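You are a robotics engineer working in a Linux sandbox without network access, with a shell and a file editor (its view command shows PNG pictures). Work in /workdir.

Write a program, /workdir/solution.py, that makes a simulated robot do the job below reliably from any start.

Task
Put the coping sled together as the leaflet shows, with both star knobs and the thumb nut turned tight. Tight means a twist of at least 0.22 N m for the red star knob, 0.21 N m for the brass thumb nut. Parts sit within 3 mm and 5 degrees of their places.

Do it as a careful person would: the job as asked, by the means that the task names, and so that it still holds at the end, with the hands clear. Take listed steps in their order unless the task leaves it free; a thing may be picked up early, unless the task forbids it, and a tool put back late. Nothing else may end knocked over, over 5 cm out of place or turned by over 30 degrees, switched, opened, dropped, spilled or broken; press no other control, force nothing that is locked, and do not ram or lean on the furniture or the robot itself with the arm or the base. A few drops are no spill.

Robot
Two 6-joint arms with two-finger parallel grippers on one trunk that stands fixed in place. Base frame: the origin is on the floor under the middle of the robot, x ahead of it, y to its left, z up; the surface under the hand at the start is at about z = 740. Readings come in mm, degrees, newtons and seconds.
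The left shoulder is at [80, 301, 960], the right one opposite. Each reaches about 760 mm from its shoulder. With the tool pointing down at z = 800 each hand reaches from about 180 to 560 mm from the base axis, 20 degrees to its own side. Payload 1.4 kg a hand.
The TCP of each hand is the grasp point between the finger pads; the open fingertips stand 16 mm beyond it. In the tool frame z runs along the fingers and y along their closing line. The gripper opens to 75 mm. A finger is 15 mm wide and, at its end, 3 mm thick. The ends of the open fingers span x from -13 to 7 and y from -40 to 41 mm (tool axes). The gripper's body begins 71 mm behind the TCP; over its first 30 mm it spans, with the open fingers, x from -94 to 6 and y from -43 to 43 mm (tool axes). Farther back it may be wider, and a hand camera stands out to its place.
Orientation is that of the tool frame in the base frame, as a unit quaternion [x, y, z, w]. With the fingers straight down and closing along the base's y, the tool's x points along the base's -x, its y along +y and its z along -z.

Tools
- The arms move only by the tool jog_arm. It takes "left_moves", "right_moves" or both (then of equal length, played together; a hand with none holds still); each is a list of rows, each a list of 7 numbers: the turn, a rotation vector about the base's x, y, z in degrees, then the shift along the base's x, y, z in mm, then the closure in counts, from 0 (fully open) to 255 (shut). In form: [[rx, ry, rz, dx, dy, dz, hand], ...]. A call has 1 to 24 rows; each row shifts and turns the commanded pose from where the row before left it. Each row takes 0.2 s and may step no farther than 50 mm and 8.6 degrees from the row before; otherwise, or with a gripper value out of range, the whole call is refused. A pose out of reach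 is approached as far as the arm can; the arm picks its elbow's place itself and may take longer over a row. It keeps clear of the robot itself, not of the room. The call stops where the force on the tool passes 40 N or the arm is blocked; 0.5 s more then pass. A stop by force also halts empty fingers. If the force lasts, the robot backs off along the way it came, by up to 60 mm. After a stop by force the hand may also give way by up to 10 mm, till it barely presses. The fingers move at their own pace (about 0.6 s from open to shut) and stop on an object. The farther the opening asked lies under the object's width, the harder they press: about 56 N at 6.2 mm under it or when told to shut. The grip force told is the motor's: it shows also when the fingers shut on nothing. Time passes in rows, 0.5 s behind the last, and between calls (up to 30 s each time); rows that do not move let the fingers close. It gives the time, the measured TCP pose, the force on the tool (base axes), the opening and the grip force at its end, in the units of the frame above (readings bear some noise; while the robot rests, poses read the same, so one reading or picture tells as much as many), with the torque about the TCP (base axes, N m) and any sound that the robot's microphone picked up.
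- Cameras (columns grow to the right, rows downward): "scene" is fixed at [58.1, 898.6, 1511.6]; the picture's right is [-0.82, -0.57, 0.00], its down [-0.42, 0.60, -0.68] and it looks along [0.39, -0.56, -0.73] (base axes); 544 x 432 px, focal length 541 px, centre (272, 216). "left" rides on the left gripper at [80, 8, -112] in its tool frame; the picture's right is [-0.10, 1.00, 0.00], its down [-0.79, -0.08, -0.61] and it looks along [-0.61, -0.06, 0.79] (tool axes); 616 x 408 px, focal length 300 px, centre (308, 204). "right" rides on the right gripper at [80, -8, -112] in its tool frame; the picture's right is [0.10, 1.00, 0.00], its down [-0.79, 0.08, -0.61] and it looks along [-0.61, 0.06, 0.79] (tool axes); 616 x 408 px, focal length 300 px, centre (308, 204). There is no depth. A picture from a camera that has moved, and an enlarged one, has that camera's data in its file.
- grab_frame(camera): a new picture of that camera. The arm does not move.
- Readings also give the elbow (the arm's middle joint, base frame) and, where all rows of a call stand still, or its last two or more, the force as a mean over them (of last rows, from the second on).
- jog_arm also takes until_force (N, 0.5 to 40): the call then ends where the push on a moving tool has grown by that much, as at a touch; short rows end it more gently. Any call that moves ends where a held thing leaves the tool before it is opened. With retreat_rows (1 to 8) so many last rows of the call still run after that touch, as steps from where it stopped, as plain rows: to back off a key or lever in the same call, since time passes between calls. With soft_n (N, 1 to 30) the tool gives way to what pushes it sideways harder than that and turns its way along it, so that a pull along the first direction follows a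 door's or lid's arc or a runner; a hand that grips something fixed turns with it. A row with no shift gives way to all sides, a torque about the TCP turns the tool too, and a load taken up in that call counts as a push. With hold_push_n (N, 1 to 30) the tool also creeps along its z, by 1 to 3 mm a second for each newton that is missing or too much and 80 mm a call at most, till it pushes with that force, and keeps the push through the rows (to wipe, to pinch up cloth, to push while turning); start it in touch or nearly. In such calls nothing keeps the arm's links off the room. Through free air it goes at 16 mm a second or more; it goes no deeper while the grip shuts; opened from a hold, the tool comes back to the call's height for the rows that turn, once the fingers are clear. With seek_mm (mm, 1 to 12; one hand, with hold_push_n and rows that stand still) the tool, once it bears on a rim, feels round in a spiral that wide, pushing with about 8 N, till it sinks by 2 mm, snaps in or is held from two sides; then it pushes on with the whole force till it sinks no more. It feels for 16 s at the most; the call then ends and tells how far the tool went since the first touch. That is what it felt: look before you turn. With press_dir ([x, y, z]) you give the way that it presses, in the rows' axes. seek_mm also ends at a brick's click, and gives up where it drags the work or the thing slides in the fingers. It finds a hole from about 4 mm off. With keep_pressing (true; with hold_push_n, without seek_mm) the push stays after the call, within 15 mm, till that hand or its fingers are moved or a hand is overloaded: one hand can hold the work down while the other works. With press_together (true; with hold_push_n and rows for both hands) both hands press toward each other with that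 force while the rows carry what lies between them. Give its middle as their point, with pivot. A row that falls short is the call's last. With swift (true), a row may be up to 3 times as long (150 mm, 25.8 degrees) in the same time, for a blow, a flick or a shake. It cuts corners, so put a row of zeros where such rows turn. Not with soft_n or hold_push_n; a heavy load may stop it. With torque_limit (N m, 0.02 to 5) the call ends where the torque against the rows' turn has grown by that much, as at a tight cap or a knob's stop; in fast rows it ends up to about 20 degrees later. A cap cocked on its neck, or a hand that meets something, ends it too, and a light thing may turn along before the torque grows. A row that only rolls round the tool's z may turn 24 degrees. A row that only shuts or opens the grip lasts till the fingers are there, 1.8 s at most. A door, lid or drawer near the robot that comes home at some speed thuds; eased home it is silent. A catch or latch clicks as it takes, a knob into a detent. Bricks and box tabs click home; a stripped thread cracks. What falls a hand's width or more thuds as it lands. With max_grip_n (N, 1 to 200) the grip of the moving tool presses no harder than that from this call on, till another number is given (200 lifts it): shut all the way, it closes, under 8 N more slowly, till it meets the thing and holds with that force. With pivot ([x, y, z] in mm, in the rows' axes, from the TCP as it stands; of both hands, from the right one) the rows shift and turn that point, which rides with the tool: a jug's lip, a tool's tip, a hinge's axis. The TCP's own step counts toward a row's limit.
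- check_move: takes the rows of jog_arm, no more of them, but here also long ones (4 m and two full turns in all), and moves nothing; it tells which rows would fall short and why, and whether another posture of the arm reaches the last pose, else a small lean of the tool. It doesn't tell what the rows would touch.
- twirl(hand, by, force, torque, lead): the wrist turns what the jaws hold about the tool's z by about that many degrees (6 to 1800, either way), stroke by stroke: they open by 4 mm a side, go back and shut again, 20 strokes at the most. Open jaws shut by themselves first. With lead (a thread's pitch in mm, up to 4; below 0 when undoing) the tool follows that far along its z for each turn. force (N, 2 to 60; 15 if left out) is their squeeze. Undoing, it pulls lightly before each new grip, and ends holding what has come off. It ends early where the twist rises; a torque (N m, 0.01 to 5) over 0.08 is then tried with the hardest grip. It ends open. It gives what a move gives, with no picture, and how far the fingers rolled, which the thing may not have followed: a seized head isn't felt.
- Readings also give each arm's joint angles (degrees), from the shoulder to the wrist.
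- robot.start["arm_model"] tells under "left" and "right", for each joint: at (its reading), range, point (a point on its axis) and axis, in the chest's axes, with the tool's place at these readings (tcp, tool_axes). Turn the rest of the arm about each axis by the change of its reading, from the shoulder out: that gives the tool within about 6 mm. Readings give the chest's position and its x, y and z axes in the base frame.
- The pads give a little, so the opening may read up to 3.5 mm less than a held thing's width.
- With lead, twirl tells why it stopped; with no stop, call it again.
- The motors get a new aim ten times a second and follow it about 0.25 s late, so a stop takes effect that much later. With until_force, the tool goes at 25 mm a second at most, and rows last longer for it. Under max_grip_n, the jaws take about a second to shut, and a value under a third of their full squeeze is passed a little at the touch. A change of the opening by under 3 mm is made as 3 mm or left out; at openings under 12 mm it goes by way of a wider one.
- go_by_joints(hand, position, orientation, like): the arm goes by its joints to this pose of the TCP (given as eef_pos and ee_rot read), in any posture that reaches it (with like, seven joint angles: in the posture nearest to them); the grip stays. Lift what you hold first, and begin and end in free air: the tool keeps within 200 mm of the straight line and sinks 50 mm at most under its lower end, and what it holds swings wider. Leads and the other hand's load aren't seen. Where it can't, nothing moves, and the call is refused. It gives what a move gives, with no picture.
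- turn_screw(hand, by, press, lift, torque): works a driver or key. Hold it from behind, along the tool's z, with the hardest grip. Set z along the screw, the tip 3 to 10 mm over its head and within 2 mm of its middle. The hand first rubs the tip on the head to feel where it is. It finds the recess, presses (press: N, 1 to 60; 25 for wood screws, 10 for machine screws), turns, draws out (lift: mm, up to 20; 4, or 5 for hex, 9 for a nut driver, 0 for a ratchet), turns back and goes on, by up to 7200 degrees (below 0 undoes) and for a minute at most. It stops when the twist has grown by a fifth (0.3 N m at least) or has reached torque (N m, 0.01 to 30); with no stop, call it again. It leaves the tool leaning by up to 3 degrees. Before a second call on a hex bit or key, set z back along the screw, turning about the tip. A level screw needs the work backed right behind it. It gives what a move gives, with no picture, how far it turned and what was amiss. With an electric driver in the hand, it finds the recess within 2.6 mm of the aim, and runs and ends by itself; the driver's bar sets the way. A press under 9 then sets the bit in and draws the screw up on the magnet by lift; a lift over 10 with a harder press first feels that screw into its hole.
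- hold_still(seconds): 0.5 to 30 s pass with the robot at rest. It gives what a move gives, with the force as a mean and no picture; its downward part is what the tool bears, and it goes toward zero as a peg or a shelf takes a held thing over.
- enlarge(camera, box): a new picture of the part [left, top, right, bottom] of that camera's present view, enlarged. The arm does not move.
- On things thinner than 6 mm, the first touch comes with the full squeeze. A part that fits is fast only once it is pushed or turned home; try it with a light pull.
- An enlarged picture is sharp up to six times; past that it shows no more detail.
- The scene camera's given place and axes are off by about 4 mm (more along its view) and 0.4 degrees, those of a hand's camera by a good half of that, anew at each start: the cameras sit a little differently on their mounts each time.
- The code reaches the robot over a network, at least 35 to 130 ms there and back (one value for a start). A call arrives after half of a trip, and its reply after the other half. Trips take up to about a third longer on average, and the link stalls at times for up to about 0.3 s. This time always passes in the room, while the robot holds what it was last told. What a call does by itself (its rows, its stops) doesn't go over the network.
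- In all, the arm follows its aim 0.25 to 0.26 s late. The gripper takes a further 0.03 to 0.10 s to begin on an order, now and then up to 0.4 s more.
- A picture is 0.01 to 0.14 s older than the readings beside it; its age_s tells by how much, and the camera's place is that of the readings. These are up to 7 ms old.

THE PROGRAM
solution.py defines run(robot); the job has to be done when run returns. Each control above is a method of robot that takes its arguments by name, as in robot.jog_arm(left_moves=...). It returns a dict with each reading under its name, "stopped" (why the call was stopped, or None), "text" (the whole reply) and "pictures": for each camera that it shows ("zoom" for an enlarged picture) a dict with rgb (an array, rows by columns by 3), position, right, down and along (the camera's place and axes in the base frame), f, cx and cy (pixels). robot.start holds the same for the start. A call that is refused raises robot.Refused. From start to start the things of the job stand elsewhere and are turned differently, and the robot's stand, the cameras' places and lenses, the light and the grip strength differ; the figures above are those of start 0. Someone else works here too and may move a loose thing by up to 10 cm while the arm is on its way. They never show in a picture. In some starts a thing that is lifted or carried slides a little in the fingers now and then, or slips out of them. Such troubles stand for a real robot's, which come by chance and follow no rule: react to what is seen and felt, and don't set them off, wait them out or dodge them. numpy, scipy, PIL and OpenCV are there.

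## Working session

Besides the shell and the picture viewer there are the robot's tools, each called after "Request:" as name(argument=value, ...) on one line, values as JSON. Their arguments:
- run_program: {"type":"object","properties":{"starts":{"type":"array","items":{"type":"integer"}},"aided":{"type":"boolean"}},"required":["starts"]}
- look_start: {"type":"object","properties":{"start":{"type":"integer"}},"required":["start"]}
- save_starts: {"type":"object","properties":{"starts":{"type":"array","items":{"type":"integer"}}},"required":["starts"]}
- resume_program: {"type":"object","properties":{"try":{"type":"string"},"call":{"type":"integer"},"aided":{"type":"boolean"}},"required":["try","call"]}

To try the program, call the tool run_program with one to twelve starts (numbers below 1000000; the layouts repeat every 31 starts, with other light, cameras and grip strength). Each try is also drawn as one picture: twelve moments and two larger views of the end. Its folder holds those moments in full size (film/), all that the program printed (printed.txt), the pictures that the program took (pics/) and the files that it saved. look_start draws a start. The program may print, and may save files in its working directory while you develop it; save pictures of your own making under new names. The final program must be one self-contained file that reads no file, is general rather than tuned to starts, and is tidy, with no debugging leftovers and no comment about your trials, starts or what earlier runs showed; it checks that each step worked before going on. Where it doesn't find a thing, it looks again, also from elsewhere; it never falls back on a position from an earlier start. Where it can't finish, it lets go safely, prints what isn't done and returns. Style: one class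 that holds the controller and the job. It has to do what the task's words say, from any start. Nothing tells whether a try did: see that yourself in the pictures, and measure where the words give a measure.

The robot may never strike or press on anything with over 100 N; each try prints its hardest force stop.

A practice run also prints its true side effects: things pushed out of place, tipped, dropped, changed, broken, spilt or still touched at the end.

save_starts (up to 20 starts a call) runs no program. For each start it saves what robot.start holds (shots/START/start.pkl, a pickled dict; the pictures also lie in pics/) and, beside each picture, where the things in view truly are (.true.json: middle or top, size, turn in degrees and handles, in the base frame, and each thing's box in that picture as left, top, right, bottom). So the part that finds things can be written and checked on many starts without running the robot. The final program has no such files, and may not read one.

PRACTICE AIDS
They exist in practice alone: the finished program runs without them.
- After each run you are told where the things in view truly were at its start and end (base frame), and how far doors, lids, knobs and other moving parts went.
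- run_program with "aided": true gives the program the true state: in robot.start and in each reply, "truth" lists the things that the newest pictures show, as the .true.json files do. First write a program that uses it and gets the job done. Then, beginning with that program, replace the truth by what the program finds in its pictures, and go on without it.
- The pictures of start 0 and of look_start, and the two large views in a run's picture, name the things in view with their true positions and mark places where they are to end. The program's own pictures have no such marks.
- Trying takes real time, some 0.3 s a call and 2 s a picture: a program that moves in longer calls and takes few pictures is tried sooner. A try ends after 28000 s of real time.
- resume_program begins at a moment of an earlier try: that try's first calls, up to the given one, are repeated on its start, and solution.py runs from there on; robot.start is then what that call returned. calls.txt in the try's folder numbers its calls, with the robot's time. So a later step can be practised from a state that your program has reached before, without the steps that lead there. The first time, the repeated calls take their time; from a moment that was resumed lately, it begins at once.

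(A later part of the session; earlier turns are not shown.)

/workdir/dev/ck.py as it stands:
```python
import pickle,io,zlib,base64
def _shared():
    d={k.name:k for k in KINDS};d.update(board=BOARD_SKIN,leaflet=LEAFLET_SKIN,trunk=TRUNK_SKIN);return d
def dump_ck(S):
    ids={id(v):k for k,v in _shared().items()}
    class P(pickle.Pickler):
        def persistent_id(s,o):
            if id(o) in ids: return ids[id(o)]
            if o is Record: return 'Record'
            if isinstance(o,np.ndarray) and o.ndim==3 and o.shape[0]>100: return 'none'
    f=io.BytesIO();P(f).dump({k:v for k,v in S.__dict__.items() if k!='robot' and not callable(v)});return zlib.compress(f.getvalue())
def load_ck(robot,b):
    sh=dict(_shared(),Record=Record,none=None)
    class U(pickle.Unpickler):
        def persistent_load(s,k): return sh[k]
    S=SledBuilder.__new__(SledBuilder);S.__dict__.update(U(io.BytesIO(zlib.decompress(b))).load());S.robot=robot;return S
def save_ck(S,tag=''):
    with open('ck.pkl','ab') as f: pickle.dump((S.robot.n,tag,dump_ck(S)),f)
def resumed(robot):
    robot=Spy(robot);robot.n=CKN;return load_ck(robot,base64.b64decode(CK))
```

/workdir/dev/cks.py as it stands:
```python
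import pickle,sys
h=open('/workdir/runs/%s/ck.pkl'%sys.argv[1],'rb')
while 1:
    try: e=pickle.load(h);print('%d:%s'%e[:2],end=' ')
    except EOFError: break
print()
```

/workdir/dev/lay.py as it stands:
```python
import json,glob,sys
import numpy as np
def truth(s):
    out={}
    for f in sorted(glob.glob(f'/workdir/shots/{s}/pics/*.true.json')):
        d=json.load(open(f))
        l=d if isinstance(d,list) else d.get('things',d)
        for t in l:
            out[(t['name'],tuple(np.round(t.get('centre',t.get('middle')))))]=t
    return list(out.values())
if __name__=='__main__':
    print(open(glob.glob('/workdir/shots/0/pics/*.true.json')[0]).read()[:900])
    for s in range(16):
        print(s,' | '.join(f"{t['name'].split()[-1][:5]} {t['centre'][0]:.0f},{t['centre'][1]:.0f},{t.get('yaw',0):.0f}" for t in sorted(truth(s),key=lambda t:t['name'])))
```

Request:
run_program(starts=[9,34,35,37,39,42,43,45,32,36,31,46])

```text
start 9: the program ran to its end; ended at 833 s after 708 calls; force stops 0; side effects: none; picture: runs/042_start9/film.png
truly, at the start (base frame, mm): green sled base middle [552.0, 105.0, 787.0], turned -84.0 degrees; cherry fence block middle [540.0, 328.0, 749.0], turned 59.0 degrees; black spacer middle [483.0, -260.0, 747.0], turned -96.0 degrees; thick steel washer middle [503.0, -92.0, 759.0], turned -55.0 degrees; cherry fence block middle [432.0, -5.0, 749.0], turned 179.0 degrees; black spacer middle [397.0, -130.0, 747.0], turned -47.0 degrees; thick steel washer middle [538.0, -141.0, 759.0], turned -55.0 degrees; blue clamp bar middle [503.0, 498.0, 745.0], turned 58.0 degrees; walnut grip middle [777.0, -162.0, 775.0], turned -140.0 degrees; orange chip guard middle [412.0, 213.0, 761.0], turned -107.0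 degrees; red star knob middle [371.0, -42.0, 752.0], turned -79.0 degrees; red star knob middle [713.0, -235.0, 752.0], turned 77.0 degrees; brass thumb nut middle [427.0, -234.0, 748.0], turned -132.0 degrees
truly, at the end (base frame, mm): green sled base middle [474.0, 163.0, 787.0], turned -85.0 degrees; cherry fence block middle [454.0, 257.0, 761.0], turned 95.0 degrees; thick steel washer middle [454.0, 257.0, 796.0], turned 49.0 degrees; cherry fence block middle [462.0, 162.0, 761.0], turned 95.0 degrees; thick steel washer middle [463.0, 163.0, 796.0], turned -24.0 degrees; blue clamp bar middle [458.0, 209.0, 789.0], turned -85.0 degrees; walnut grip middle [462.0, 84.0, 787.0], turned -33.0 degrees; orange chip guard middle [536.0, 168.0, 773.0], turned -85.0 degrees; red star knob middle [454.0, 257.0, 818.0], turned -47.0 degrees; red star knob middle [462.0, 162.0, 818.0], turned 99.0 degrees; brass thumb nut middle [461.0, 84.0, 837.0], turned -128.0 degrees; red rosette middle [315.0, -860.0, 753.0], turned 180.0 degrees
mounted 12 {'t0': 1690, 'go_by_joints': 5, 'jog_arm': 1022, 'grab_frame': 205, 'enlarge': 300} cpu 132

start 34: the program ran to its end; ended at 551 s after 540 calls; force stops 0; side effects: none; picture: runs/042_start34/film.png
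truly, at the start (base frame, mm): green sled base middle [453.0, 33.0, 787.0], turned 83.0 degrees; cherry fence block middle [358.0, 224.0, 749.0], turned 110.0 degrees; black spacer middle [388.0, -132.0, 747.0], turned 83.0 degrees; thick steel washer middle [409.0, -190.0, 759.0], turned -96.0 degrees; cherry fence block middle [305.0, 315.0, 749.0], turned 104.0 degrees; black spacer middle [298.0, 159.0, 747.0], turned 102.0 degrees; thick steel washer middle [402.0, -250.0, 759.0], turned -96.0 degrees; blue clamp bar middle [362.0, 458.0, 745.0], turned -165.0 degrees; walnut grip middle [358.0, -370.0, 775.0], turned 169.0 degrees; orange chip guard middle [622.0, 314.0, 761.0], turned 13.0 degrees; red star knob middle [296.0, -90.0, 752.0], turned -29.0 degrees; red star knob middle [482.0, -185.0, 752.0], turned 24.0 degrees; brass thumb nut middle [323.0, -264.0, 748.0], turned 122.0 degrees; peg board middle [406.0, -220.0, 751.0], turned -96.0 degrees; leaflet middle [657.0, 2.0, 873.0], turned -91.0 degrees
truly, at the end (base frame, mm): green sled base middle [453.0, 34.0, 787.0], turned 83.0 degrees; cherry fence block middle [453.0, -62.0, 761.0], turned 83.0 degrees; cherry fence block middle [466.0, 33.0, 761.0], turned 83.0 degrees; thick steel washer middle [453.0, -63.0, 796.0], turned -147.0 degrees; blue clamp bar middle [460.0, -15.0, 789.0], turned 83.0 degrees; walnut grip middle [483.0, 108.0, 787.0], turned 33.0 degrees; orange chip guard middle [392.0, 42.0, 773.0], turned 83.0 degrees; red star knob middle [453.0, -62.0, 818.0], turned -120.0 degrees; red star knob middle [465.0, 32.0, 818.0], turned 74.0 degrees; brass thumb nut middle [483.0, 109.0, 837.0], turned -142.0 degrees; peg board middle [404.0, -220.0, 751.0], turned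 -96.0 degrees
truly, parts that move: third cupboard door turns from 0 (shut) to 105 (open) degrees: 0 at the start, 0 to 0 on the way, 0 at the end
mounted 12 {'t0': 1399, 'go_by_joints': 3, 'jog_arm': 858, 'grab_frame': 190, 'enlarge': 258} cpu 68

start 35: the program ran to its end; ended at 604 s after 556 calls; force stops 0; side effects: none; picture: runs/042_start35/film.png
truly, at the start (base frame, mm): green sled base middle [504.0, 78.0, 787.0], turned -109.0 degrees; cherry fence block middle [347.0, 251.0, 749.0], turned 173.0 degrees; black spacer middle [357.0, -105.0, 747.0], turned -65.0 degrees; thick steel washer middle [585.0, -126.0, 759.0], turned -96.0 degrees; cherry fence block middle [456.0, 289.0, 749.0], turned -31.0 degrees; black spacer middle [339.0, 44.0, 747.0], turned -18.0 degrees; thick steel washer middle [579.0, -185.0, 759.0], turned -96.0 degrees; blue clamp bar middle [396.0, 416.0, 745.0], turned -18.0 degrees; walnut grip middle [513.0, -199.0, 775.0], turned -99.0 degrees; orange chip guard middle [612.0, 412.0, 761.0], turned 61.0 degrees; red star knob middle [609.0, -290.0, 752.0], turned 125.0 degrees; red star knob middle [418.0, -113.0, 752.0], turned -116.0 degrees; brass thumb nut middle [411.0, -210.0, 748.0], turned 23.0 degrees
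truly, at the end (base frame, mm): green sled base middle [446.0, 80.0, 787.0], turned -99.0 degrees; cherry fence block middle [433.0, 82.0, 761.0], turned 81.0 degrees; thick steel washer middle [434.0, 81.0, 796.0], turned -59.0 degrees; cherry fence block middle [449.0, 176.0, 761.0], turned -99.0 degrees; black spacer middle [434.0, 82.0, 777.0], turned -9.0 degrees; thick steel washer middle [448.0, 176.0, 796.0], turned -35.0 degrees; blue clamp bar middle [441.0, 128.0, 789.0], turned -98.0 degrees; walnut grip middle [415.0, 6.0, 787.0], turned -57.0 degrees; orange chip guard middle [507.0, 70.0, 773.0], turned -99.0 degrees; red star knob middle [434.0, 82.0, 818.0], turned -131.0 degrees; red star knob middle [448.0, 176.0, 818.0], turned -32.0 degrees; brass thumb nut middle [414.0, 6.0, 837.0], turned -2.0 degrees; red rosette middle [265.0, -860.0, 753.0], turned 180.0 degrees
truly, parts that move: third cupboard door turns from 0 (shut) to 105 (open) degrees: 0 at the start, 0 to 0 on the way, 0 at the end
mounted 12 {'t0': 1413, 'go_by_joints': 4, 'jog_arm': 829, 'grab_frame': 211, 'enlarge': 279} cpu 74

start 37: the program ran to its end; ended at 389 s after 369 calls; force stops 0; side effects: none; picture: runs/042_start37/film.png
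truly, at the start (base frame, mm): green sled base middle [560.0, 114.0, 787.0], turned -86.0 degrees; cherry fence block middle [428.0, 308.0, 749.0], turned -77.0 degrees; black spacer middle [379.0, -225.0, 747.0], turned 140.0 degrees; thick steel washer middle [495.0, -64.0, 759.0], turned -97.0 degrees; cherry fence block middle [452.0, 390.0, 749.0], turned -94.0 degrees; black spacer middle [376.0, 12.0, 747.0], turned 171.0 degrees; thick steel washer middle [488.0, -123.0, 759.0], turned -97.0 degrees; blue clamp bar middle [426.0, 493.0, 745.0], turned 75.0 degrees; walnut grip middle [506.0, -252.0, 775.0], turned -9.0 degrees; orange chip guard middle [620.0, 375.0, 761.0], turned -118.0 degrees; red star knob middle [384.0, -304.0, 752.0], turned 92.0 degrees; red star knob middle [443.0, -231.0, 752.0], turned 172.0 degrees; brass thumb nut middle [647.0, -112.0, 748.0], turned 39.0 degrees; peg board middle [491.0, -94.0, 751.0], turned -97.0 degrees; red rosette middle [315.0, -810.0, 753.0], turned 180.0 degrees
truly, at the end (base frame, mm): green sled base middle [487.0, 151.0, 787.0], turned -87.0 degrees; cherry fence block middle [409.0, -77.0, 749.0], turned 180.0 degrees; black spacer middle [379.0, -225.0, 747.0], turned 140.0 degrees; thick steel washer middle [495.0, -64.0, 759.0], turned -97.0 degrees; cherry fence block middle [514.0, 517.0, 749.0], turned -45.0 degrees; black spacer middle [376.0, 12.0, 747.0], turned 171.0 degrees; blue clamp bar middle [426.0, 493.0, 745.0], turned 75.0 degrees; walnut grip middle [506.0, -252.0, 775.0], turned -9.0 degrees; orange chip guard middle [620.0, 375.0, 761.0], turned -118.0 degrees; red star knob middle [384.0, -304.0, 752.0], turned 92.0 degrees; red star knob middle [443.0, -231.0, 752.0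], turned 172.0 degrees; red rosette middle [315.0, -810.0, 753.0], turned 180.0 degrees; notched maple strip middle [245.0, -830.0, 749.0], turned -90.0 degrees; notched maple strip middle [200.0, -830.0, 749.0], turned -90.0 degrees; notched maple strip middle [155.0, -830.0, 749.0], turned -89.0 degrees; notched maple strip middle [110.0, -830.0, 749.0], turned -90.0 degrees
mounted 0 {'t0': 870, 'go_by_joints': 6, 'jog_arm': 474, 'grab_frame': 64, 'enlarge': 240} cpu 66

start 39: the program ran to its end; ended at 568 s after 519 calls; force stops 0; side effects: none; picture: runs/042_start39/film.png
truly, at the start (base frame, mm): green sled base middle [489.0, 16.0, 787.0], turned -97.0 degrees; cherry fence block middle [429.0, 220.0, 749.0], turned -88.0 degrees; black spacer middle [292.0, 123.0, 747.0], turned 54.0 degrees; thick steel washer middle [496.0, -165.0, 759.0], turned -67.0 degrees; cherry fence block middle [317.0, 273.0, 749.0], turned -92.0 degrees; black spacer middle [441.0, -361.0, 747.0], turned 107.0 degrees; thick steel washer middle [519.0, -220.0, 759.0], turned -67.0 degrees; blue clamp bar middle [370.0, 453.0, 745.0], turned -85.0 degrees; walnut grip middle [379.0, -215.0, 775.0], turned 77.0 degrees; orange chip guard middle [499.0, 400.0, 761.0], turned -123.0 degrees; red star knob middle [663.0, -236.0, 752.0], turned 83.0 degrees; red star knob middle [506.0, -428.0, 752.0], turned 160.0 degrees; brass thumb nut middle [323.0, -167.0, 748.0], turned -170.0 degrees; peg board middle [508.0, -193.0, 751.0], turned -67.0 degrees
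truly, at the end (base frame, mm): green sled base middle [416.0, 56.0, 787.0], turned -97.0 degrees; cherry fence block middle [417.0, 152.0, 761.0], turned -97.0 degrees; black spacer middle [416.0, 152.0, 777.0], turned 73.0 degrees; thick steel washer middle [416.0, 151.0, 796.0], turned -122.0 degrees; cherry fence block middle [404.0, 57.0, 761.0], turned -97.0 degrees; black spacer middle [404.0, 57.0, 777.0], turned 112.0 degrees; thick steel washer middle [405.0, 58.0, 796.0], turned -46.0 degrees; blue clamp bar middle [410.0, 104.0, 789.0], turned 83.0 degrees; walnut grip middle [387.0, -18.0, 787.0], turned -162.0 degrees; orange chip guard middle [477.0, 48.0, 773.0], turned -97.0 degrees; red star knob middle [405.0, 57.0, 818.0], turned 155.0 degrees; red star knob middle [417.0, 152.0, 818.0], turned -144.0 degrees; brass thumb nut middle [387.0, -19.0, 837.0], turned -55.0 degrees; peg board middle [507.0, -192.0, 751.0], turned -68.0 degrees
truly, parts that move: third cupboard door turns from 0 (shut) to 105 (open) degrees: 0 at the start, 0 to 0 on the way, 0 at the end
mounted 12 {'t0': 1393, 'go_by_joints': 4, 'jog_arm': 846, 'grab_frame': 194, 'enlarge': 249} cpu 73

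start 42: the program ran to its end; ended at 677 s after 642 calls; force stops 0; side effects: none; picture: runs/042_start42/film.png
truly, at the start (base frame, mm): green sled base middle [497.0, 154.0, 787.0], turned -88.0 degrees; cherry fence block middle [515.0, 334.0, 749.0], turned -69.0 degrees; black spacer middle [474.0, -265.0, 747.0], turned -3.0 degrees; thick steel washer middle [535.0, -59.0, 759.0], turned -119.0 degrees; cherry fence block middle [363.0, 330.0, 749.0], turned -29.0 degrees; black spacer middle [694.0, -116.0, 747.0], turned -81.0 degrees; thick steel washer middle [506.0, -112.0, 759.0], turned -119.0 degrees; blue clamp bar middle [431.0, 531.0, 745.0], turned 104.0 degrees; walnut grip middle [537.0, -279.0, 775.0], turned 17.0 degrees; orange chip guard middle [503.0, 516.0, 761.0], turned -97.0 degrees; red star knob middle [389.0, -148.0, 752.0], turned -174.0 degrees; red star knob middle [364.0, 66.0, 752.0], turned -64.0 degrees; brass thumb nut middle [622.0, -71.0, 748.0], turned 24.0 degrees; red rosette middle [265.0, -760.0, 753.0], turned 180.0 degrees; leaflet middle [721.0, 176.0, 873.0], turned -91.0 degrees
truly, at the end (base frame, mm): green sled base middle [464.0, 154.0, 787.0], turned -78.0 degrees; cherry fence block middle [452.0, 151.0, 761.0], turned -78.0 degrees; cherry fence block middle [432.0, 245.0, 761.0], turned -78.0 degrees; thick steel washer middle [452.0, 151.0, 796.0], turned -151.0 degrees; blue clamp bar middle [442.0, 198.0, 789.0], turned -79.0 degrees; walnut grip middle [461.0, 73.0, 787.0], turned 53.0 degrees; orange chip guard middle [524.0, 167.0, 773.0], turned -78.0 degrees; red star knob middle [452.0, 152.0, 818.0], turned -97.0 degrees; brass thumb nut middle [461.0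, 74.0, 837.0], turned 31.0 degrees; red rosette middle [265.0, -760.0, 753.0], turned 180.0 degrees; notched maple strip middle [195.0, -780.0, 749.0], turned -90.0 degrees; notched maple strip middle [150.0, -780.0, 749.0], turned -90.0 degrees; notched maple strip middle [105.0, -780.0, 749.0], turned -89.0 degrees; notched maple strip middle [60.0, -780.0, 749.0], turned -90.0 degrees
mounted 12 {'t0': 1555, 'go_by_joints': 4, 'jog_arm': 955, 'grab_frame': 204, 'enlarge': 276} cpu 93

start 43: the program ran to its end; ended at 691 s after 638 calls; force stops 1, the hardest at 40 N; side effects: none; picture: runs/042_start43/film.png
truly, at the start (base frame, mm): green sled base middle [442.0, 99.0, 787.0], turned 99.0 degrees; cherry fence block middle [401.0, 324.0, 749.0], turned 2.0 degrees; black spacer middle [407.0, -78.0, 747.0], turned 172.0 degrees; thick steel washer middle [476.0, -144.0, 759.0], turned -87.0 degrees; cherry fence block middle [594.0, 92.0, 749.0], turned 3.0 degrees; black spacer middle [666.0, -241.0, 747.0], turned -46.0 degrees; thick steel washer middle [480.0, -204.0, 759.0], turned -87.0 degrees; blue clamp bar middle [523.0, 472.0, 745.0], turned 25.0 degrees; walnut grip middle [471.0, -354.0, 775.0], turned 138.0 degrees; orange chip guard middle [623.0, 353.0, 761.0], turned -21.0 degrees; red star knob middle [578.0, -78.0, 752.0], turned -73.0 degrees; red star knob middle [563.0, -155.0, 752.0], turned -20.0 degrees; brass thumb nut middle [565.0, -221.0, 748.0], turned 167.0 degrees; peg board middle [478.0, -174.0, 751.0], turned -87.0 degrees
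truly, at the end (base frame, mm): green sled base middle [444.0, 98.0, 787.0], turned 99.0 degrees; cherry fence block middle [470.0, 6.0, 761.0], turned 99.0 degrees; thick steel washer middle [471.0, 6.0, 796.0], turned -126.0 degrees; cherry fence block middle [455.0, 99.0, 761.0], turned 99.0 degrees; thick steel washer middle [456.0, 100.0, 796.0], turned 26.0 degrees; blue clamp bar middle [464.0, 52.0, 789.0], turned -81.0 degrees; walnut grip middle [451.0, 178.0, 787.0], turned -64.0 degrees; orange chip guard middle [383.0, 88.0, 773.0], turned 99.0 degrees; red star knob middle [455.0, 100.0, 818.0], turned 16.0 degrees; red star knob middle [471.0, 6.0, 818.0], turned -34.0 degrees; brass thumb nut middle [451.0, 178.0, 837.0], turned -64.0 degrees; red rosette middle [265.0, -860.0, 753.0], turned 180.0 degrees; peg board middle [475.0, -174.0, 751.0], turned -86.0 degrees
mounted 12 {'t0': 1498, 'go_by_joints': 6, 'jog_arm': 912, 'grab_frame': 190, 'enlarge': 279} cpu 87

start 45: the program ran to its end; ended at 567 s after 546 calls; force stops 0; side effects: none; picture: runs/042_start45/film.png
truly, at the start (base frame, mm): green sled base middle [531.0, 153.0, 787.0], turned -90.0 degrees; cherry fence block middle [375.0, 43.0, 749.0], turned -104.0 degrees; black spacer middle [400.0, -155.0, 747.0], turned 173.0 degrees; thick steel washer middle [502.0, -35.0, 759.0], turned -87.0 degrees; cherry fence block middle [367.0, 235.0, 749.0], turned -24.0 degrees; black spacer middle [346.0, -170.0, 747.0], turned 77.0 degrees; thick steel washer middle [505.0, -95.0, 759.0], turned -87.0 degrees; blue clamp bar middle [440.0, 475.0, 745.0], turned 153.0 degrees; walnut grip middle [590.0, -94.0, 775.0], turned -68.0 degrees; orange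 chip guard middle [567.0, 502.0, 761.0], turned -79.0 degrees; red star knob middle [355.0, -52.0, 752.0], turned -174.0 degrees; red star knob middle [520.0, -184.0, 752.0], turned -68.0 degrees; brass thumb nut middle [432.0, -90.0, 748.0], turned -18.0 degrees; peg board middle [503.0, -65.0, 751.0], turned -87.0 degrees; leaflet middle [742.0, 179.0, 873.0], turned -92.0 degrees
truly, at the end (base frame, mm): green sled base middle [495.0, 208.0, 787.0], turned -91.0 degrees; cherry fence block middle [482.0, 208.0, 761.0], turned -91.0 degrees; thick steel washer middle [483.0, 208.0, 796.0], turned -117.0 degrees; blue clamp bar middle [483.0, 255.0, 789.0], turned 89.0 degrees; walnut grip middle [474.0, 131.0, 787.0], turned 50.0 degrees; orange chip guard middle [556.0, 208.0, 773.0], turned -91.0 degrees; red star knob middle [483.0, 209.0, 818.0], turned 18.0 degrees; brass thumb nut middle [473.0, 131.0, 837.0], turned -63.0 degrees; red rosette middle [265.0, -810.0, 753.0], turned 180.0 degrees; notched maple strip middle [195.0, -830.0, 749.0], turned -90.0 degrees; notched maple strip middle [150.0, -830.0, 749.0], turned -90.0 degrees; notched maple strip middle [105.0, -830.0, 749.0], turned -89.0 degrees
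mounted 12 {'t0': 1398, 'go_by_joints': 5, 'jog_arm': 844, 'grab_frame': 192, 'enlarge': 252} cpu 80

start 32: the program ran to its end; ended at 544 s after 500 calls; force stops 0; side effects: none; picture: runs/042_start32/film.png
truly, at the start (base frame, mm): green sled base middle [431.0, 152.0, 787.0], turned -33.0 degrees; cherry fence block middle [297.0, 389.0, 749.0], turned -10.0 degrees; black spacer middle [407.0, -238.0, 747.0], turned 31.0 degrees; thick steel washer middle [370.0, -51.0, 759.0], turned -93.0 degrees; cherry fence block middle [393.0, 434.0, 749.0], turned 73.0 degrees; black spacer middle [537.0, -14.0, 747.0], turned -97.0 degrees; thick steel washer middle [367.0, -111.0, 759.0], turned -93.0 degrees; blue clamp bar middle [397.0, 547.0, 745.0], turned -45.0 degrees; walnut grip middle [297.0, -210.0, 775.0], turned 72.0 degrees; orange chip guard middle [500.0, 432.0, 761.0], turned 102.0 degrees; red star knob middle [615.0, -148.0, 752.0], turned 31.0 degrees; red star knob middle [304.0, -107.0, 752.0], turned 74.0 degrees; brass thumb nut middle [521.0, -95.0, 748.0], turned -39.0 degrees; peg board middle [368.0, -81.0, 751.0], turned -93.0 degrees; red rosette middle [215.0, -760.0, 753.0], turned 180.0 degrees; leaflet middle [694.0, 184.0, 873.0], turned -90.0 degrees
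truly, at the end (base frame, mm): green sled base middle [432.0, 151.0, 787.0], turned -33.0 degrees; cherry fence block middle [426.0, 141.0, 761.0], turned -33.0 degrees; black spacer middle [426.0, 141.0, 777.0], turned -118.0 degrees; thick steel washer middle [345.0, 193.0, 796.0], turned 44.0 degrees; cherry fence block middle [346.0, 193.0, 761.0], turned 147.0 degrees; black spacer middle [346.0, 193.0, 777.0], turned -8.0 degrees; thick steel washer middle [425.0, 141.0, 796.0], turned -96.0 degrees; blue clamp bar middle [386.0, 166.0, 789.0], turned -33.0 degrees; walnut grip middle [487.0, 91.0, 787.0], turned 114.0 degrees; orange chip guard middle [466.0, 203.0, 773.0], turned -33.0 degrees; red star knob middle [425.0, 141.0, 818.0], turned -172.0 degrees; red star knob middle [346.0, 193.0, 818.0], turned -156.0 degrees; brass thumb nut middle [486.0, 91.0, 837.0], turned -61.0 degrees; red rosette middle [215.0, -760.0, 753.0], turned 180.0 degrees; notched maple strip middle [145.0, -780.0, 749.0], turned -90.0 degrees; notched maple strip middle [100.0, -780.0, 749.0], turned -90.0 degrees
mounted 12 {'t0': 1346, 'go_by_joints': 3, 'jog_arm': 809, 'grab_frame': 187, 'enlarge': 254} cpu 65

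start 36: the program ran to its end; ended at 578 s after 539 calls; force stops 0; side effects: none; picture: runs/042_start36/film.png
truly, at the start (base frame, mm): green sled base middle [386.0, 147.0, 787.0], turned -172.0 degrees; cherry fence block middle [455.0, 338.0, 749.0], turned 37.0 degrees; black spacer middle [447.0, -207.0, 747.0], turned -23.0 degrees; thick steel washer middle [282.0, -3.0, 759.0], turned -89.0 degrees; cherry fence block middle [291.0, 276.0, 749.0], turned -97.0 degrees; black spacer middle [368.0, -74.0, 747.0], turned -124.0 degrees; thick steel washer middle [282.0, -63.0, 759.0], turned -89.0 degrees; blue clamp bar middle [393.0, 487.0, 745.0], turned -60.0 degrees; walnut grip middle [250.0, -276.0, 775.0], turned -80.0 degrees; orange chip guard middle [268.0, 454.0, 761.0], turned -95.0 degrees; red star knob middle [420.0, -64.0, 752.0], turned -91.0 degrees; red star knob middle [436.0, -362.0, 752.0], turned -172.0 degrees; brass thumb nut middle [519.0, -230.0, 748.0], turned 179.0 degrees; peg board middle [282.0, -33.0, 751.0], turned -89.0 degrees; leaflet middle [644.0, 84.0, 873.0], turned -90.0 degrees
truly, at the end (base frame, mm): green sled base middle [388.0, 148.0, 787.0], turned -172.0 degrees; cherry fence block middle [480.0, 173.0, 761.0], turned 8.0 degrees; black spacer middle [386.0, 160.0, 777.0], turned -76.0 degrees; thick steel washer middle [385.0, 160.0, 796.0], turned -85.0 degrees; cherry fence block middle [386.0, 160.0, 761.0], turned -172.0 degrees; black spacer middle [481.0, 173.0, 777.0], turned -143.0 degrees; thick steel washer middle [479.0, 173.0, 796.0], turned -19.0 degrees; blue clamp bar middle [434.0, 167.0, 789.0], turned 8.0 degrees; walnut grip middle [308.0, 158.0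, 787.0], turned -100.0 degrees; orange chip guard middle [396.0, 88.0, 773.0], turned -172.0 degrees; red star knob middle [480.0, 173.0, 818.0], turned 5.0 degrees; red star knob middle [386.0, 160.0, 818.0], turned 117.0 degrees; brass thumb nut middle [308.0, 157.0, 837.0], turned -111.0 degrees
mounted 12 {'t0': 1343, 'go_by_joints': 2, 'jog_arm': 811, 'grab_frame': 209, 'enlarge': 235} cpu 74

start 31: the program ran to its end; ended at 507 s after 513 calls; force stops 0; side effects: none; picture: runs/042_start31/film.png
truly, at the start (base frame, mm): green sled base middle [435.0, 268.0, 787.0], turned -92.0 degrees; cherry fence block middle [485.0, 508.0, 749.0], turned -10.0 degrees; black spacer middle [454.0, -141.0, 747.0], turned 162.0 degrees; thick steel washer middle [412.0, 23.0, 759.0], turned -86.0 degrees; cherry fence block middle [351.0, 458.0, 749.0], turned -98.0 degrees; black spacer middle [376.0, 94.0, 747.0], turned 131.0 degrees; thick steel washer middle [417.0, -37.0, 759.0], turned -86.0 degrees; blue clamp bar middle [371.0, 634.0, 745.0], turned -143.0 degrees; walnut grip middle [292.0, 158.0, 775.0], turned 109.0 degrees; orange chip guard middle [623.0, 531.0, 761.0], turned -170.0 degrees; red star knob middle [317.0, 285.0, 752.0], turned -7.0 degrees; red star knob middle [490.0, 84.0, 752.0], turned 45.0 degrees; brass thumb nut middle [677.0, -15.0, 748.0], turned 57.0 degrees; peg board middle [414.0, -7.0, 751.0], turned -86.0 degrees; leaflet middle [665.0, 239.0, 873.0], turned -88.0 degrees
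truly, at the end (base frame, mm): green sled base middle [436.0, 269.0, 787.0], turned -92.0 degrees; cherry fence block middle [424.0, 269.0, 761.0], turned -92.0 degrees; black spacer middle [424.0, 269.0, 777.0], turned -91.0 degrees; thick steel washer middle [427.0, 364.0, 796.0], turned 3.0 degrees; cherry fence block middle [426.0, 364.0, 761.0], turned -92.0 degrees; thick steel washer middle [424.0, 269.0, 796.0], turned -53.0 degrees; blue clamp bar middle [426.0, 317.0, 789.0], turned -92.0 degrees; walnut grip middle [414.0, 192.0, 787.0], turned -158.0 degrees; orange chip guard middle [497.0, 267.0, 773.0], turned -92.0 degrees; red star knob middle [424.0, 269.0, 818.0], turned -37.0 degrees; red star knob middle [427.0, 364.0, 818.0], turned 49.0 degrees; brass thumb nut middle [414.0, 191.0, 837.0], turned 26.0 degrees; red rosette middle [215.0, -710.0, 753.0], turned 180.0 degrees; notched maple strip middle [145.0, -730.0, 749.0], turned -90.0 degrees; notched maple strip middle [100.0, -730.0, 749.0], turned -90.0 degrees; notched maple strip middle [55.0, -730.0, 749.0], turned -89.0 degrees
mounted 12 {'t0': 1319, 'go_by_joints': 2, 'jog_arm': 793, 'grab_frame': 179, 'enlarge': 243} cpu 74

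start 46: the program ran to its end; ended at 514 s after 525 calls; force stops 0; side effects: none; picture: runs/042_start46/film.png
truly, at the start (base frame, mm): green sled base middle [456.0, 262.0, 787.0], turned -81.0 degrees; cherry fence block middle [302.0, 207.0, 749.0], turned 24.0 degrees; black spacer middle [334.0, -30.0, 747.0], turned 47.0 degrees; thick steel washer middle [535.0, 62.0, 759.0], turned -86.0 degrees; cherry fence block middle [350.0, 485.0, 749.0], turned 111.0 degrees; black spacer middle [462.0, 95.0, 747.0], turned -161.0 degrees; thick steel washer middle [539.0, 2.0, 759.0], turned -86.0 degrees; blue clamp bar middle [373.0, 625.0, 745.0], turned 72.0 degrees; walnut grip middle [272.0, 109.0, 775.0], turned -17.0 degrees; orange chip guard middle [537.0, 514.0, 761.0], turned -9.0 degrees; red star knob middle [463.0, 31.0, 752.0], turned -53.0 degrees; brass thumb nut middle [461.0, -60.0, 748.0], turned 143.0 degrees; leaflet middle [683.0, 224.0, 873.0], turned -89.0 degrees; peg board middle [537.0, 32.0, 751.0], turned -86.0 degrees
truly, at the end (base frame, mm): green sled base middle [457.0, 262.0, 787.0], turned -82.0 degrees; cherry fence block middle [445.0, 260.0, 761.0], turned 98.0 degrees; black spacer middle [432.0, 355.0, 777.0], turned 111.0 degrees; thick steel washer middle [432.0, 354.0, 796.0], turned -29.0 degrees; cherry fence block middle [432.0, 354.0, 761.0], turned 98.0 degrees; thick steel washer middle [445.0, 260.0, 796.0], turned -108.0 degrees; blue clamp bar middle [439.0, 307.0, 789.0], turned -82.0 degrees; walnut grip middle [449.0, 182.0, 787.0], turned 79.0 degrees; orange chip guard middle [518.0, 271.0, 773.0], turned -82.0 degrees; red star knob middle [432.0, 355.0, 818.0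], turned -58.0 degrees; red star knob middle [445.0, 261.0, 818.0], turned -43.0 degrees; brass thumb nut middle [449.0, 182.0, 837.0], turned 169.0 degrees; red rosette middle [215.0, -710.0, 753.0], turned 180.0 degrees; notched maple strip middle [145.0, -730.0, 749.0], turned -90.0 degrees; notched maple strip middle [100.0, -730.0, 749.0], turned -90.0 degrees; notched maple strip middle [55.0, -730.0, 749.0], turned -89.0 degrees
mounted 12 {'t0': 1374, 'go_by_joints': 3, 'jog_arm': 829, 'grab_frame': 210, 'enlarge': 254} cpu 60
```

```bash
cd /workdir; python3 dev/sm.py 042_start37 | cut -c1-400; python3 dev/sm.py 042 | grep -E "^==|OUT|:F|search|NONE|put_by|review|~ .*~|H[0-9]+:0\.[0-7]|L[0-9]+:|B[0-9]+:|low False|seat F|a1[0-9]|stopped" | awk '/start37/{s=1;next} /^==/{s=0} !s' | sed -E 's/\{mounted.*//; s/seat T.*//' | cut -c1-300
```

```text
== 042_start37 <36 look_round True [563. 114. 274.] > <36 plan_slide [ -0. -80.  40.] 0 parts> <49 search_base True [489.4 151.  -86.2]> <49 slide_base True [489.4 151.  -86.2] wanted [483. 154.] -86> <49 plan_slide [0. 0. 0.] 0 parts>
49 74s block l t15 c37.6 relay |
69 103s block l t15 c29.1 relay |
89 128s block l t15 c28.8 relay |
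109 146s block l t15 c28.0 relay |
129 164s block l t15 c27.8 relay |
149 183s block l t15 c27.8 relay |
169 201s block l t15 c27.8 relay |
189 220s block l t15 c27.8 relay |
209 239s block l t15 c27.8 relay |
229 258s block l t15 c27.8 relay |
249 276s block l t15 c27.8 relay |
269 295s block l t15 c27.8 relay |
289 314s block l t15 c27.8 relay |
309 332s block l t15 c28.5 relay |
329 352s block l t15 c28.8 relay |
349 370s block l t15 c28.0 relay | mount369:F {Not done: chip guard} {mounted 0 {'t0': 870, 'go_by_joints': 6, 'jog_arm': 474, 'grab_frame': 64, 'enlarge': 240}}
== 042_start31 <36 look_round True [439. 271. 268.] > <36 plan_slide [-0.  0.  0.] 0 parts>
36 41s guard l t35 c11.0 | <50 route None> <51 route None> <52 route None> thread_on53:F <60 put_by >
60 84s guard l t15 c2.9 | take62:F
62 86s guard l t15 c3.0 | take64:F
451 424s nut r t50 c25.8 relay | L457:0.59/0.83 [-4.2, -3.1, 2.2] L458:0.59/0.86 [-4.8, -3.9, 2.4] <461 search thumb nut [682. -16. 741.]> take461:F
461 445s nut r t50 c26.2 relay | L466:0.60/0.85 [-4.0, -2.8, 2.3] H469:0.73/0.80 [-0.9, -1.3, 0.4] H471:0.77/0.87 [-0.3, -0.2, 0.0] H473:0.77/0.80 [-0.1, -0.2, 0.0]
== 042_start32 <36 look_round True [432. 152. 327.] > <36 plan_slide [-0.  0.  0.] 0 parts>
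107 125s block l t15 c3.5 | a4 in ~ ~ low -0.6 
== 042_start34 <36 look_round True [455.  30.  83.] > <36 plan_slide [0. 0. 0.] 0 parts>
151 165s block l t5 c8.2 | a8 in ~ ~ low -0.6 
449 443s grip r t15 c8.8 relay | H457:0.92/0.90 [2.2, -0.1, -0.5] H462:0.52/0.54 [-0.3, 1.8, -5.1]
== 042_start35 <36 look_round True [508.  79. 251.] > <36 plan_slide [ 12. -60.   0.] 0 parts> <50 search_base True [449.3  80.3 -98.9]> <50 slide_base True [449.3  80.3 -98.9] wanted [448.  79.] -97> <50 plan_slide [0. 0. 0.] 0 parts>
50 80s guard l t15 c4.9 | <63 route None> <63 route None> <63 route None> thread_on63:F <70 put_by >
70 111s guard l t35 c8.4 | H85:0.98/1.00 [-1.9, 0.5, -2.6] a10 ~ in low 1.7 
319 337s washer r t15 c9.9 relay | H328:0.62/0.49 [-0.2, -3.8, -0.1]
433 481s knob r t25 c7.8 | L437:0.00/0.00 [-4.0, 2.5, -0.3] <439 search star knob [ 527. -275.  737.]> take439:F
== 042_start36 <36 look_round False [386. 142. 189.] chip guard> <81 look_round True [386. 142. 189.] > <81 plan_slide [0. 0. 0.] 0 parts>
369 389s knob l t15 c2.3 | take371:F
371 396s knob l t25 c3.9 | take373:F
== 042_start39 <36 look_round True [487.  11. 263.] > <36 plan_slide [ -0. -80.  40.] 0 parts> <49 search_base True [412.8  50.7 -97.2]> <49 slide_base True [412.8  50.7 -97.2] wanted [407.  51.] -97> <49 plan_slide [-0.  0.  0.] 0 parts>
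== 042_start42 <36 look_round True [501. 158. 272.] > <36 plan_slide [ 12. -40.   0.] 0 parts> <49 search_base True [467.9 160.8 -78.4]> <49 slide_base True [467.9 160.8 -78.4] wanted [461. 158.] -76> <49 plan_slide [0. 0. 0.] 0 parts>
70 104s guard l t15 c3.3 | L74:0.55/0.71 [-1.4, 0.6, -1.4] H79:1.00/1.00 [-0.7, -2.2, -0.5] H84:1.00/1.00 [-2.1, -0.1, -7.1] a9 in low 1.1 
315 358s bar l t15 c2.9 | a5 in ~ ~ low -0.7 
553 600s nut r t35 c13.1 | H562:0.96/0.98 [0.4, -2.2, 0.5] a3 OUT578[-3.5, -2.8, 0.4] a5 ~ OUT601[-8.5, -4.3, 0.2] a4 OUT618[-3.0, -2.5, 0.6] a4 in 
== 042_start43 <36 look_round True [443. 107.  99.] > <36 plan_slide [0. 0. 0.] 0 parts>
36 43s guard l t15 c11.4 relay | L56:0.37/0.30 [5.0, 0.6, 0.3] <58 search chip guard [574. 359. 743.]>
190 199s spacer l t15 c3.6 | a11 in low 0.4 
245 245s spacer r t35 c14.0 relay | H254:1.00/1.00 [-1.5, -2.6, 0.5] {#261 jog_arm: stops so far: 1, the hardest at 40 N / stopped in row 1 (right hand): the fo} {#262 go_by_joints: stops so far: 1, the hardest at 40 N} {#263 jog_arm: stops so far: 1, the hardest at 40 N}
299 313s bar l t15 c2.2 | {#300 jog_arm: stops so far: 1, the hardest at 40 N} {#303 jog_arm: stops so far: 1, the hardest at 40 N} {#305 jog_arm: stops so far: 1, the hardest at 40 N} {#306 jog_arm: stops so far: 1, the hardest at 40 N} {#308 jog_arm: stops so far: 1, the hardest at 40 N} {#313 jog
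== 042_start45 <36 look_round True [534. 157. 270.] > <36 plan_slide [  0. -40.  60.] 0 parts> <49 search_base True [498.9 212.1 -90.4]> <49 slide_base True [498.9 212.1 -90.4] wanted [494. 217.] -90> <49 plan_slide [0. 0. 0.] 0 parts>
49 74s guard l t35k42 c18.5 | H57:0.85/1.00 [-3.3, -0.3, -0.8] a10 in low 1.1 
102 118s block l t15 c2.6 | take104:F
104 123s block l t15 c2.7 | take106:F
265 269s bar l t15 c2.4 | a6 in ~ ~ low -0.7 
456 456s grip r t25 c11.8 relay | take460:F
== 042_start46 <36 look_round True [457. 263. 279.] > <36 plan_slide [0. 0. 0.] 0 parts>
36 42s guard l t15 c2.5 | a6 ~ OUT76[-3.7, -0.4, -2.2] H79:1.00/1.00 [-1.5, 0.2, 2.4] a9 ~ OUT112[-3.5, -1.0, -3.3] a3 in low 2.2 
131 121s block l t15 c2.7 | a5 in ~ ~ low 0.1 
408 384s knob r t45 c19.5 relay | L414:0.76/0.73 [-1.5, 6.9, 3.3] H417:0.82/0.82 [-3.7, 2.3, 1.8]
== 042_start9 <36 look_round True [559. 106. 276.] > <36 plan_slide [  0. -80.  60.] 2 parts>
56 78s guard l t15 c9.3 relay | <78 plan_slide [  0. -80.  60.] 0 parts> <90 search_base True [480.8 162.  -84.9]> <90 slide_base True [480.8 162.  -84.9] wanted [479. 166.] -84> <90 plan_slide [0. 0. 0.] 0 parts>
90 132s guard l t15 c4.3 | L93:0.19/0.09 [11.5, 2.4, -0.6] <95 search chip guard [438. 421. 742.]> take95:F
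426 458s washer l t15 c2.9 | H434:1.00/1.00F [-2.2, -1.7, -0.7] take436:F
494 526s knob r t45 c20.3 relay | L500:0.76/0.72 [-3.5, 4.3, 2.9] H503:0.84/0.92 [-3.1, 3.1, 1.3]
542 588s grip r t70 c45.0 relay | L546:0.10/0.00 [-1.6, 1.5, 1.6] <546 search walnut grip False> take546:F
546 609s NONE walnut grip | <587 look_round True [480. 162. -85.] >
587 676s grip r t70 c45.1 relay | H596:0.98/0.99 [0.8, -4.2, 1.5] L605:0.96/0.66 [-1.5, -1.5, 0.7]
```

```bash
cd /workdir; grep -E "choose|^True" runs/042_start37/log.txt | cut -c1-120 | head -24; echo; sed -n '/^\[245/,/^\[27[0-9]/p' runs/042_start43/log.txt | cut -c1-330; echo; sed -n '/^\[36 41s\] choose/,/^\[7[0-9]/p' runs/042_start31/log.txt | cut -c1-140
```

```text
[49 74s] choose block l t15 c37.6 relay
True [ [427. 309. 742.] 13 h 0 to [410. -80. 740.] -90
[69 103s] choose block l t15 c29.1 relay
True [ [452. 392. 741.] -3 h 0 to [510. 540. 740.] 90
[89 128s] choose block l t15 c28.8 relay
True [ [511. 538. 742.] 90 h 0 to [510. 540. 740.] 90
[109 146s] choose block l t15 c28.0 relay
True [ [515. 542. 742.] 90 h 0 to [510. 520. 740.] 45
[129 164s] choose block l t15 c27.8 relay
True [ [512. 520. 742.] 45 h 0 to [510. 520. 740.] 45
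[149 183s] choose block l t15 c27.8 relay
True [ [511. 521. 742.] 45 h 0 to [510. 520. 740.] 45
[169 201s] choose block l t15 c27.8 relay
True [ [511. 520. 742.] 45 h 0 to [510. 520. 740.] 45
[189 220s] choose block l t15 c27.8 relay
True [ [510. 520. 742.] 45 h 0 to [510. 520. 740.] 45
[209 239s] choose block l t15 c27.8 relay
True [ [511. 520. 742.] 45 h 0 to [510. 520. 740.] 45
[229 258s] choose block l t15 c27.8 relay
True [ [513. 520. 742.] 45 h 0 to [510. 520. 740.] 45
[249 276s] choose block l t15 c27.8 relay
True [ [511. 520. 742.] 45 h 0 to [510. 520. 740.] 45
[269 295s] choose block l t15 c27.8 relay
True [ [512. 521. 742.] 45 h 0 to [510. 520. 740.] 45

[245 245s] inspect [ 0.3  0.1 -0.  -0.5 -0.   0.3] sh 0.88/0.93 n 56 d [ 0.3  0.1 -0.  -0.5 -0.   0.3]
[245 245s] check_seat True sh 0.88/0.93 n 56 d [ 0.3  0.1 -0.  -0.5 -0.   0.3]
[245 245s] mount spacer True
[245 245s] choose spacer r t35 c14.0 relay
True [ [ 669. -234.  738.] 0 h 345 to [350. -80. 740.] 120
[249 258s] measure_loose sh 1.00/1.00 n 64 d [-0.2  0.2 -0.  -2.1  0.7  1.6]
[251 260s] measure_loose sh 1.00/1.00 n 64 d [-0.2  0.2 -0.  -3.   2.5  1.1]
[254 263s] measure_held True w 18.2 sh 1.00/1.00 n 38 d [-0.2  0.4  0.  -1.5 -2.6  0.5]
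[256 265s] measure_held True w 18.2 sh 1.00/1.00 n 39 d [-0.   0.2  0.  -0.3  0.   0.1]
[256 265s] take True
[258 270s] measure_held True w 18.2 sh 1.00/1.00 n 40 d [-0.   0.1  0.  -0.1  0.   0. ]
   #261 jog_arm: stops so far: 1, the hardest at 40 N / stopped in row 1 (right hand): the force on the tool passed its limit at 40 N (the readings are from after the stop); the commanded pose is now the measured one
   #262 go_by_joints: stops so far: 1, the hardest at 40 N
   #263 jog_arm: stops so far: 1, the hardest at 40 N
[264 276s] measure_loose sh 1.00/1.00 n 64 d [-0.3  0.2 -0.  -3.4 -1.2  4.1]
[264 276s] choose spacer l t15 c2.5
True [ [352. -77. 744.] 120 h 210 to [455. 109. 770.] 129
   #265 jog_arm: stops so far: 1, the hardest at 40 N
   #266 jog_arm: stops so far: 1, the hardest at 40 N
[268 287s] measure_loose sh 1.00/1.00 n 64 d [ 0.1  0.1 -0.  -0.3  0.2  0.3]
   #269 jog_arm: stops so far: 1, the hardest at 40 N
[270 290s] measure_loose sh 1.00/1.00 n 64 d [ 0.  -0.1 -0.   0.1  1.1  0.1]

[36 41s] choose guard l t35 c11.0
True [ [627. 538. 741.] -170 h 180 to [499. 270. 752.] -92
[40 63s] measure_loose sh 1.00/0.99 n 157 d [ 0.3 -0.2  0.1  4.   2.5  2.3]
[42 65s] measure_loose sh 1.00/1.00 n 142 d [ 0.2 -0.1 -0.1  2.   0.1  3.1]
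[45 68s] measure_held True w 5.3 sh 1.00/0.98 n 136 d [ 0.4 -0.4 -0.3  0.6 -0.4 -0.5]
[50 70s] measure_held True w 5.3 sh 1.00/1.00 n 260 d [ 0.  -0.   0.   0.3  0.   0.3]
[50 70s] take True
[50 70s] route None
[51 72s] route None
[52 73s] route None
[53 75s] thread_on False
[55 78s] measure_held True w 5.3 sh 0.95/0.83 n 127 d [-0.1  2.4 -0.  -1.9 -0.1  0. ]
[60 84s] measure_loose sh 1.00/1.00 n 133 d [ 0.3 -0.6  0.   0.3 -0.2  0.4]
[60 84s] put_by 
[60 84s] choose guard l t15 c2.9
True [ [410. 580. 740.] -135 h 180 to [499. 270. 752.] -92
[62 86s] take False
[62 86s] choose guard l t15 c3.0
True [ [387. 556. 740.] -135 h 180 to [499. 270. 752.] -92
[64 89s] take False
[64 89s] choose guard l t15k-15 c7.9
True [ [410. 580. 741.] -135 h 180 to [499. 270. 752.] -92
[67 91s] measure_loose sh 0.99/0.99 n 138 d [ 0.1 -0.3  0.1 -0.6  0.1 -0.3]
[69 94s] measure_loose sh 1.00/1.00 n 128 d [-0.3 -0.2 -0.  -1.4 -0.6  0.2]
[72 97s] measure_held True w 5.3 sh 1.00/1.00 n 109 d [ 0.5 -0.3 -0.9  0.3 -0.2  0.8]
```

```bash
cd /workdir; cat dev/p2.py dev/lays.py | head -90; python3 dev/cks.py 042_start37;python3 dev/cks.py 042_start31;python3 dev/cks.py 042_start35
```

```text
"""virtual executor: plans only. usage: p2.py half [seed]"""
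from lays import *
import sys
def virtual(S):
    out=[]
    def carry(way,seat=None):
        out.append('%s:%s%d%s%s:%.0f'%(way.part.kind.name.split()[-1][:2],way.hand[0],way.tilt,'k%d'%way.skew if way.skew else '','' if way.seated else '*',way.cost))
        way.part.pose=way.target;way.part.level=0;return True
    def slide(goal):
        d=gap(S.base_pose(),goal);out.append('SLIDE(%.0f,%.0f,%.0f)'%(d[3],d[4],d[2]));S.state[:3]=*goal[:2,3],yaw_of(goal);return True
    def check(part,seat): part.mounted=True;part.seat=seat;return True
    def screw(part,seat):
        k=S.plan_strokes(part,seat);out[-1]+='(%s)'%(k and '%s%d/%d'%(k.arm.name[0],k.tilt,k.start-k.end));return k is not None
    S.carry,S.slide_base,S.check_seat,S.screw_down,S.look_round=carry,slide,check,screw,lambda *a:0
    S.failed=[];S.arrange();out.append('|')
    for kind,seat in STEPS:
        if not S.mount(kind,seat):
            p=next(p for p in S.parts if p.kind is kind and not p.mounted)
            out.append('FAIL-%s@%s'%(kind.name.split()[-1],p.pose is not None and (p.pose[:2,3].round(),S.spans(p.pose[:3,3]).min().round())));check(p,seat);p.pose=np.eye(4)
    return ' '.join(out)
def shake(S,seed):
    R=np.random.default_rng(seed)
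    for p in S.parts:
        if p.kind is WASHER: continue
        for _ in range(30):
            q=shift(*R.uniform(-80,80,2))@p.pose@turn('z',R.uniform(0,360));o=apply(q,p.kind.skin)
            if S.inside_table(o)>10 and S.spans(q[:3,3]).min()<690 and not S.behind_leaflet(q[:3,3]) and cKDTree(S.obstacles([p])[:,:2]).query(o[:,:2])[0].min()>18: p.pose=q;break
if __name__=='__main__':
  for s in sorted(RUNS)[int(sys.argv[1])::2]:
    S=get(s)
    if len(sys.argv)>2: shake(S,int(sys.argv[2])+s)
    t=time.time();b=S.state[:3].round();r=virtual(S);print(s,b,'%.0fs'%(time.time()-t),r,flush=True)
from vv import *
exec(open('/workdir/dev/ck.py').read())
import lay
NAMES={'guard':GUARD,'block':FENCE,'spacer':SPACER,'bar':BAR,'washer':WASHER,'knob':KNOB,'grip':GRIP,'nut':NUT}
def get(s): return load_ck(None,open(f'/workdir/dev/S{s}.bin','rb').read())
36:slide 49:slide 49:guard 
36:slide 36:guard 114:block 153:block 195:spacer 227:spacer 259:bar 296:washer 329:washer 359:knob 385:knob 414:grip 451:nut 
36:slide 50:slide 50:guard 126:block 169:block 208:spacer 242:spacer 274:bar 319:washer 370:washer 403:knob 433:knob 480:grip 518:nut 
```

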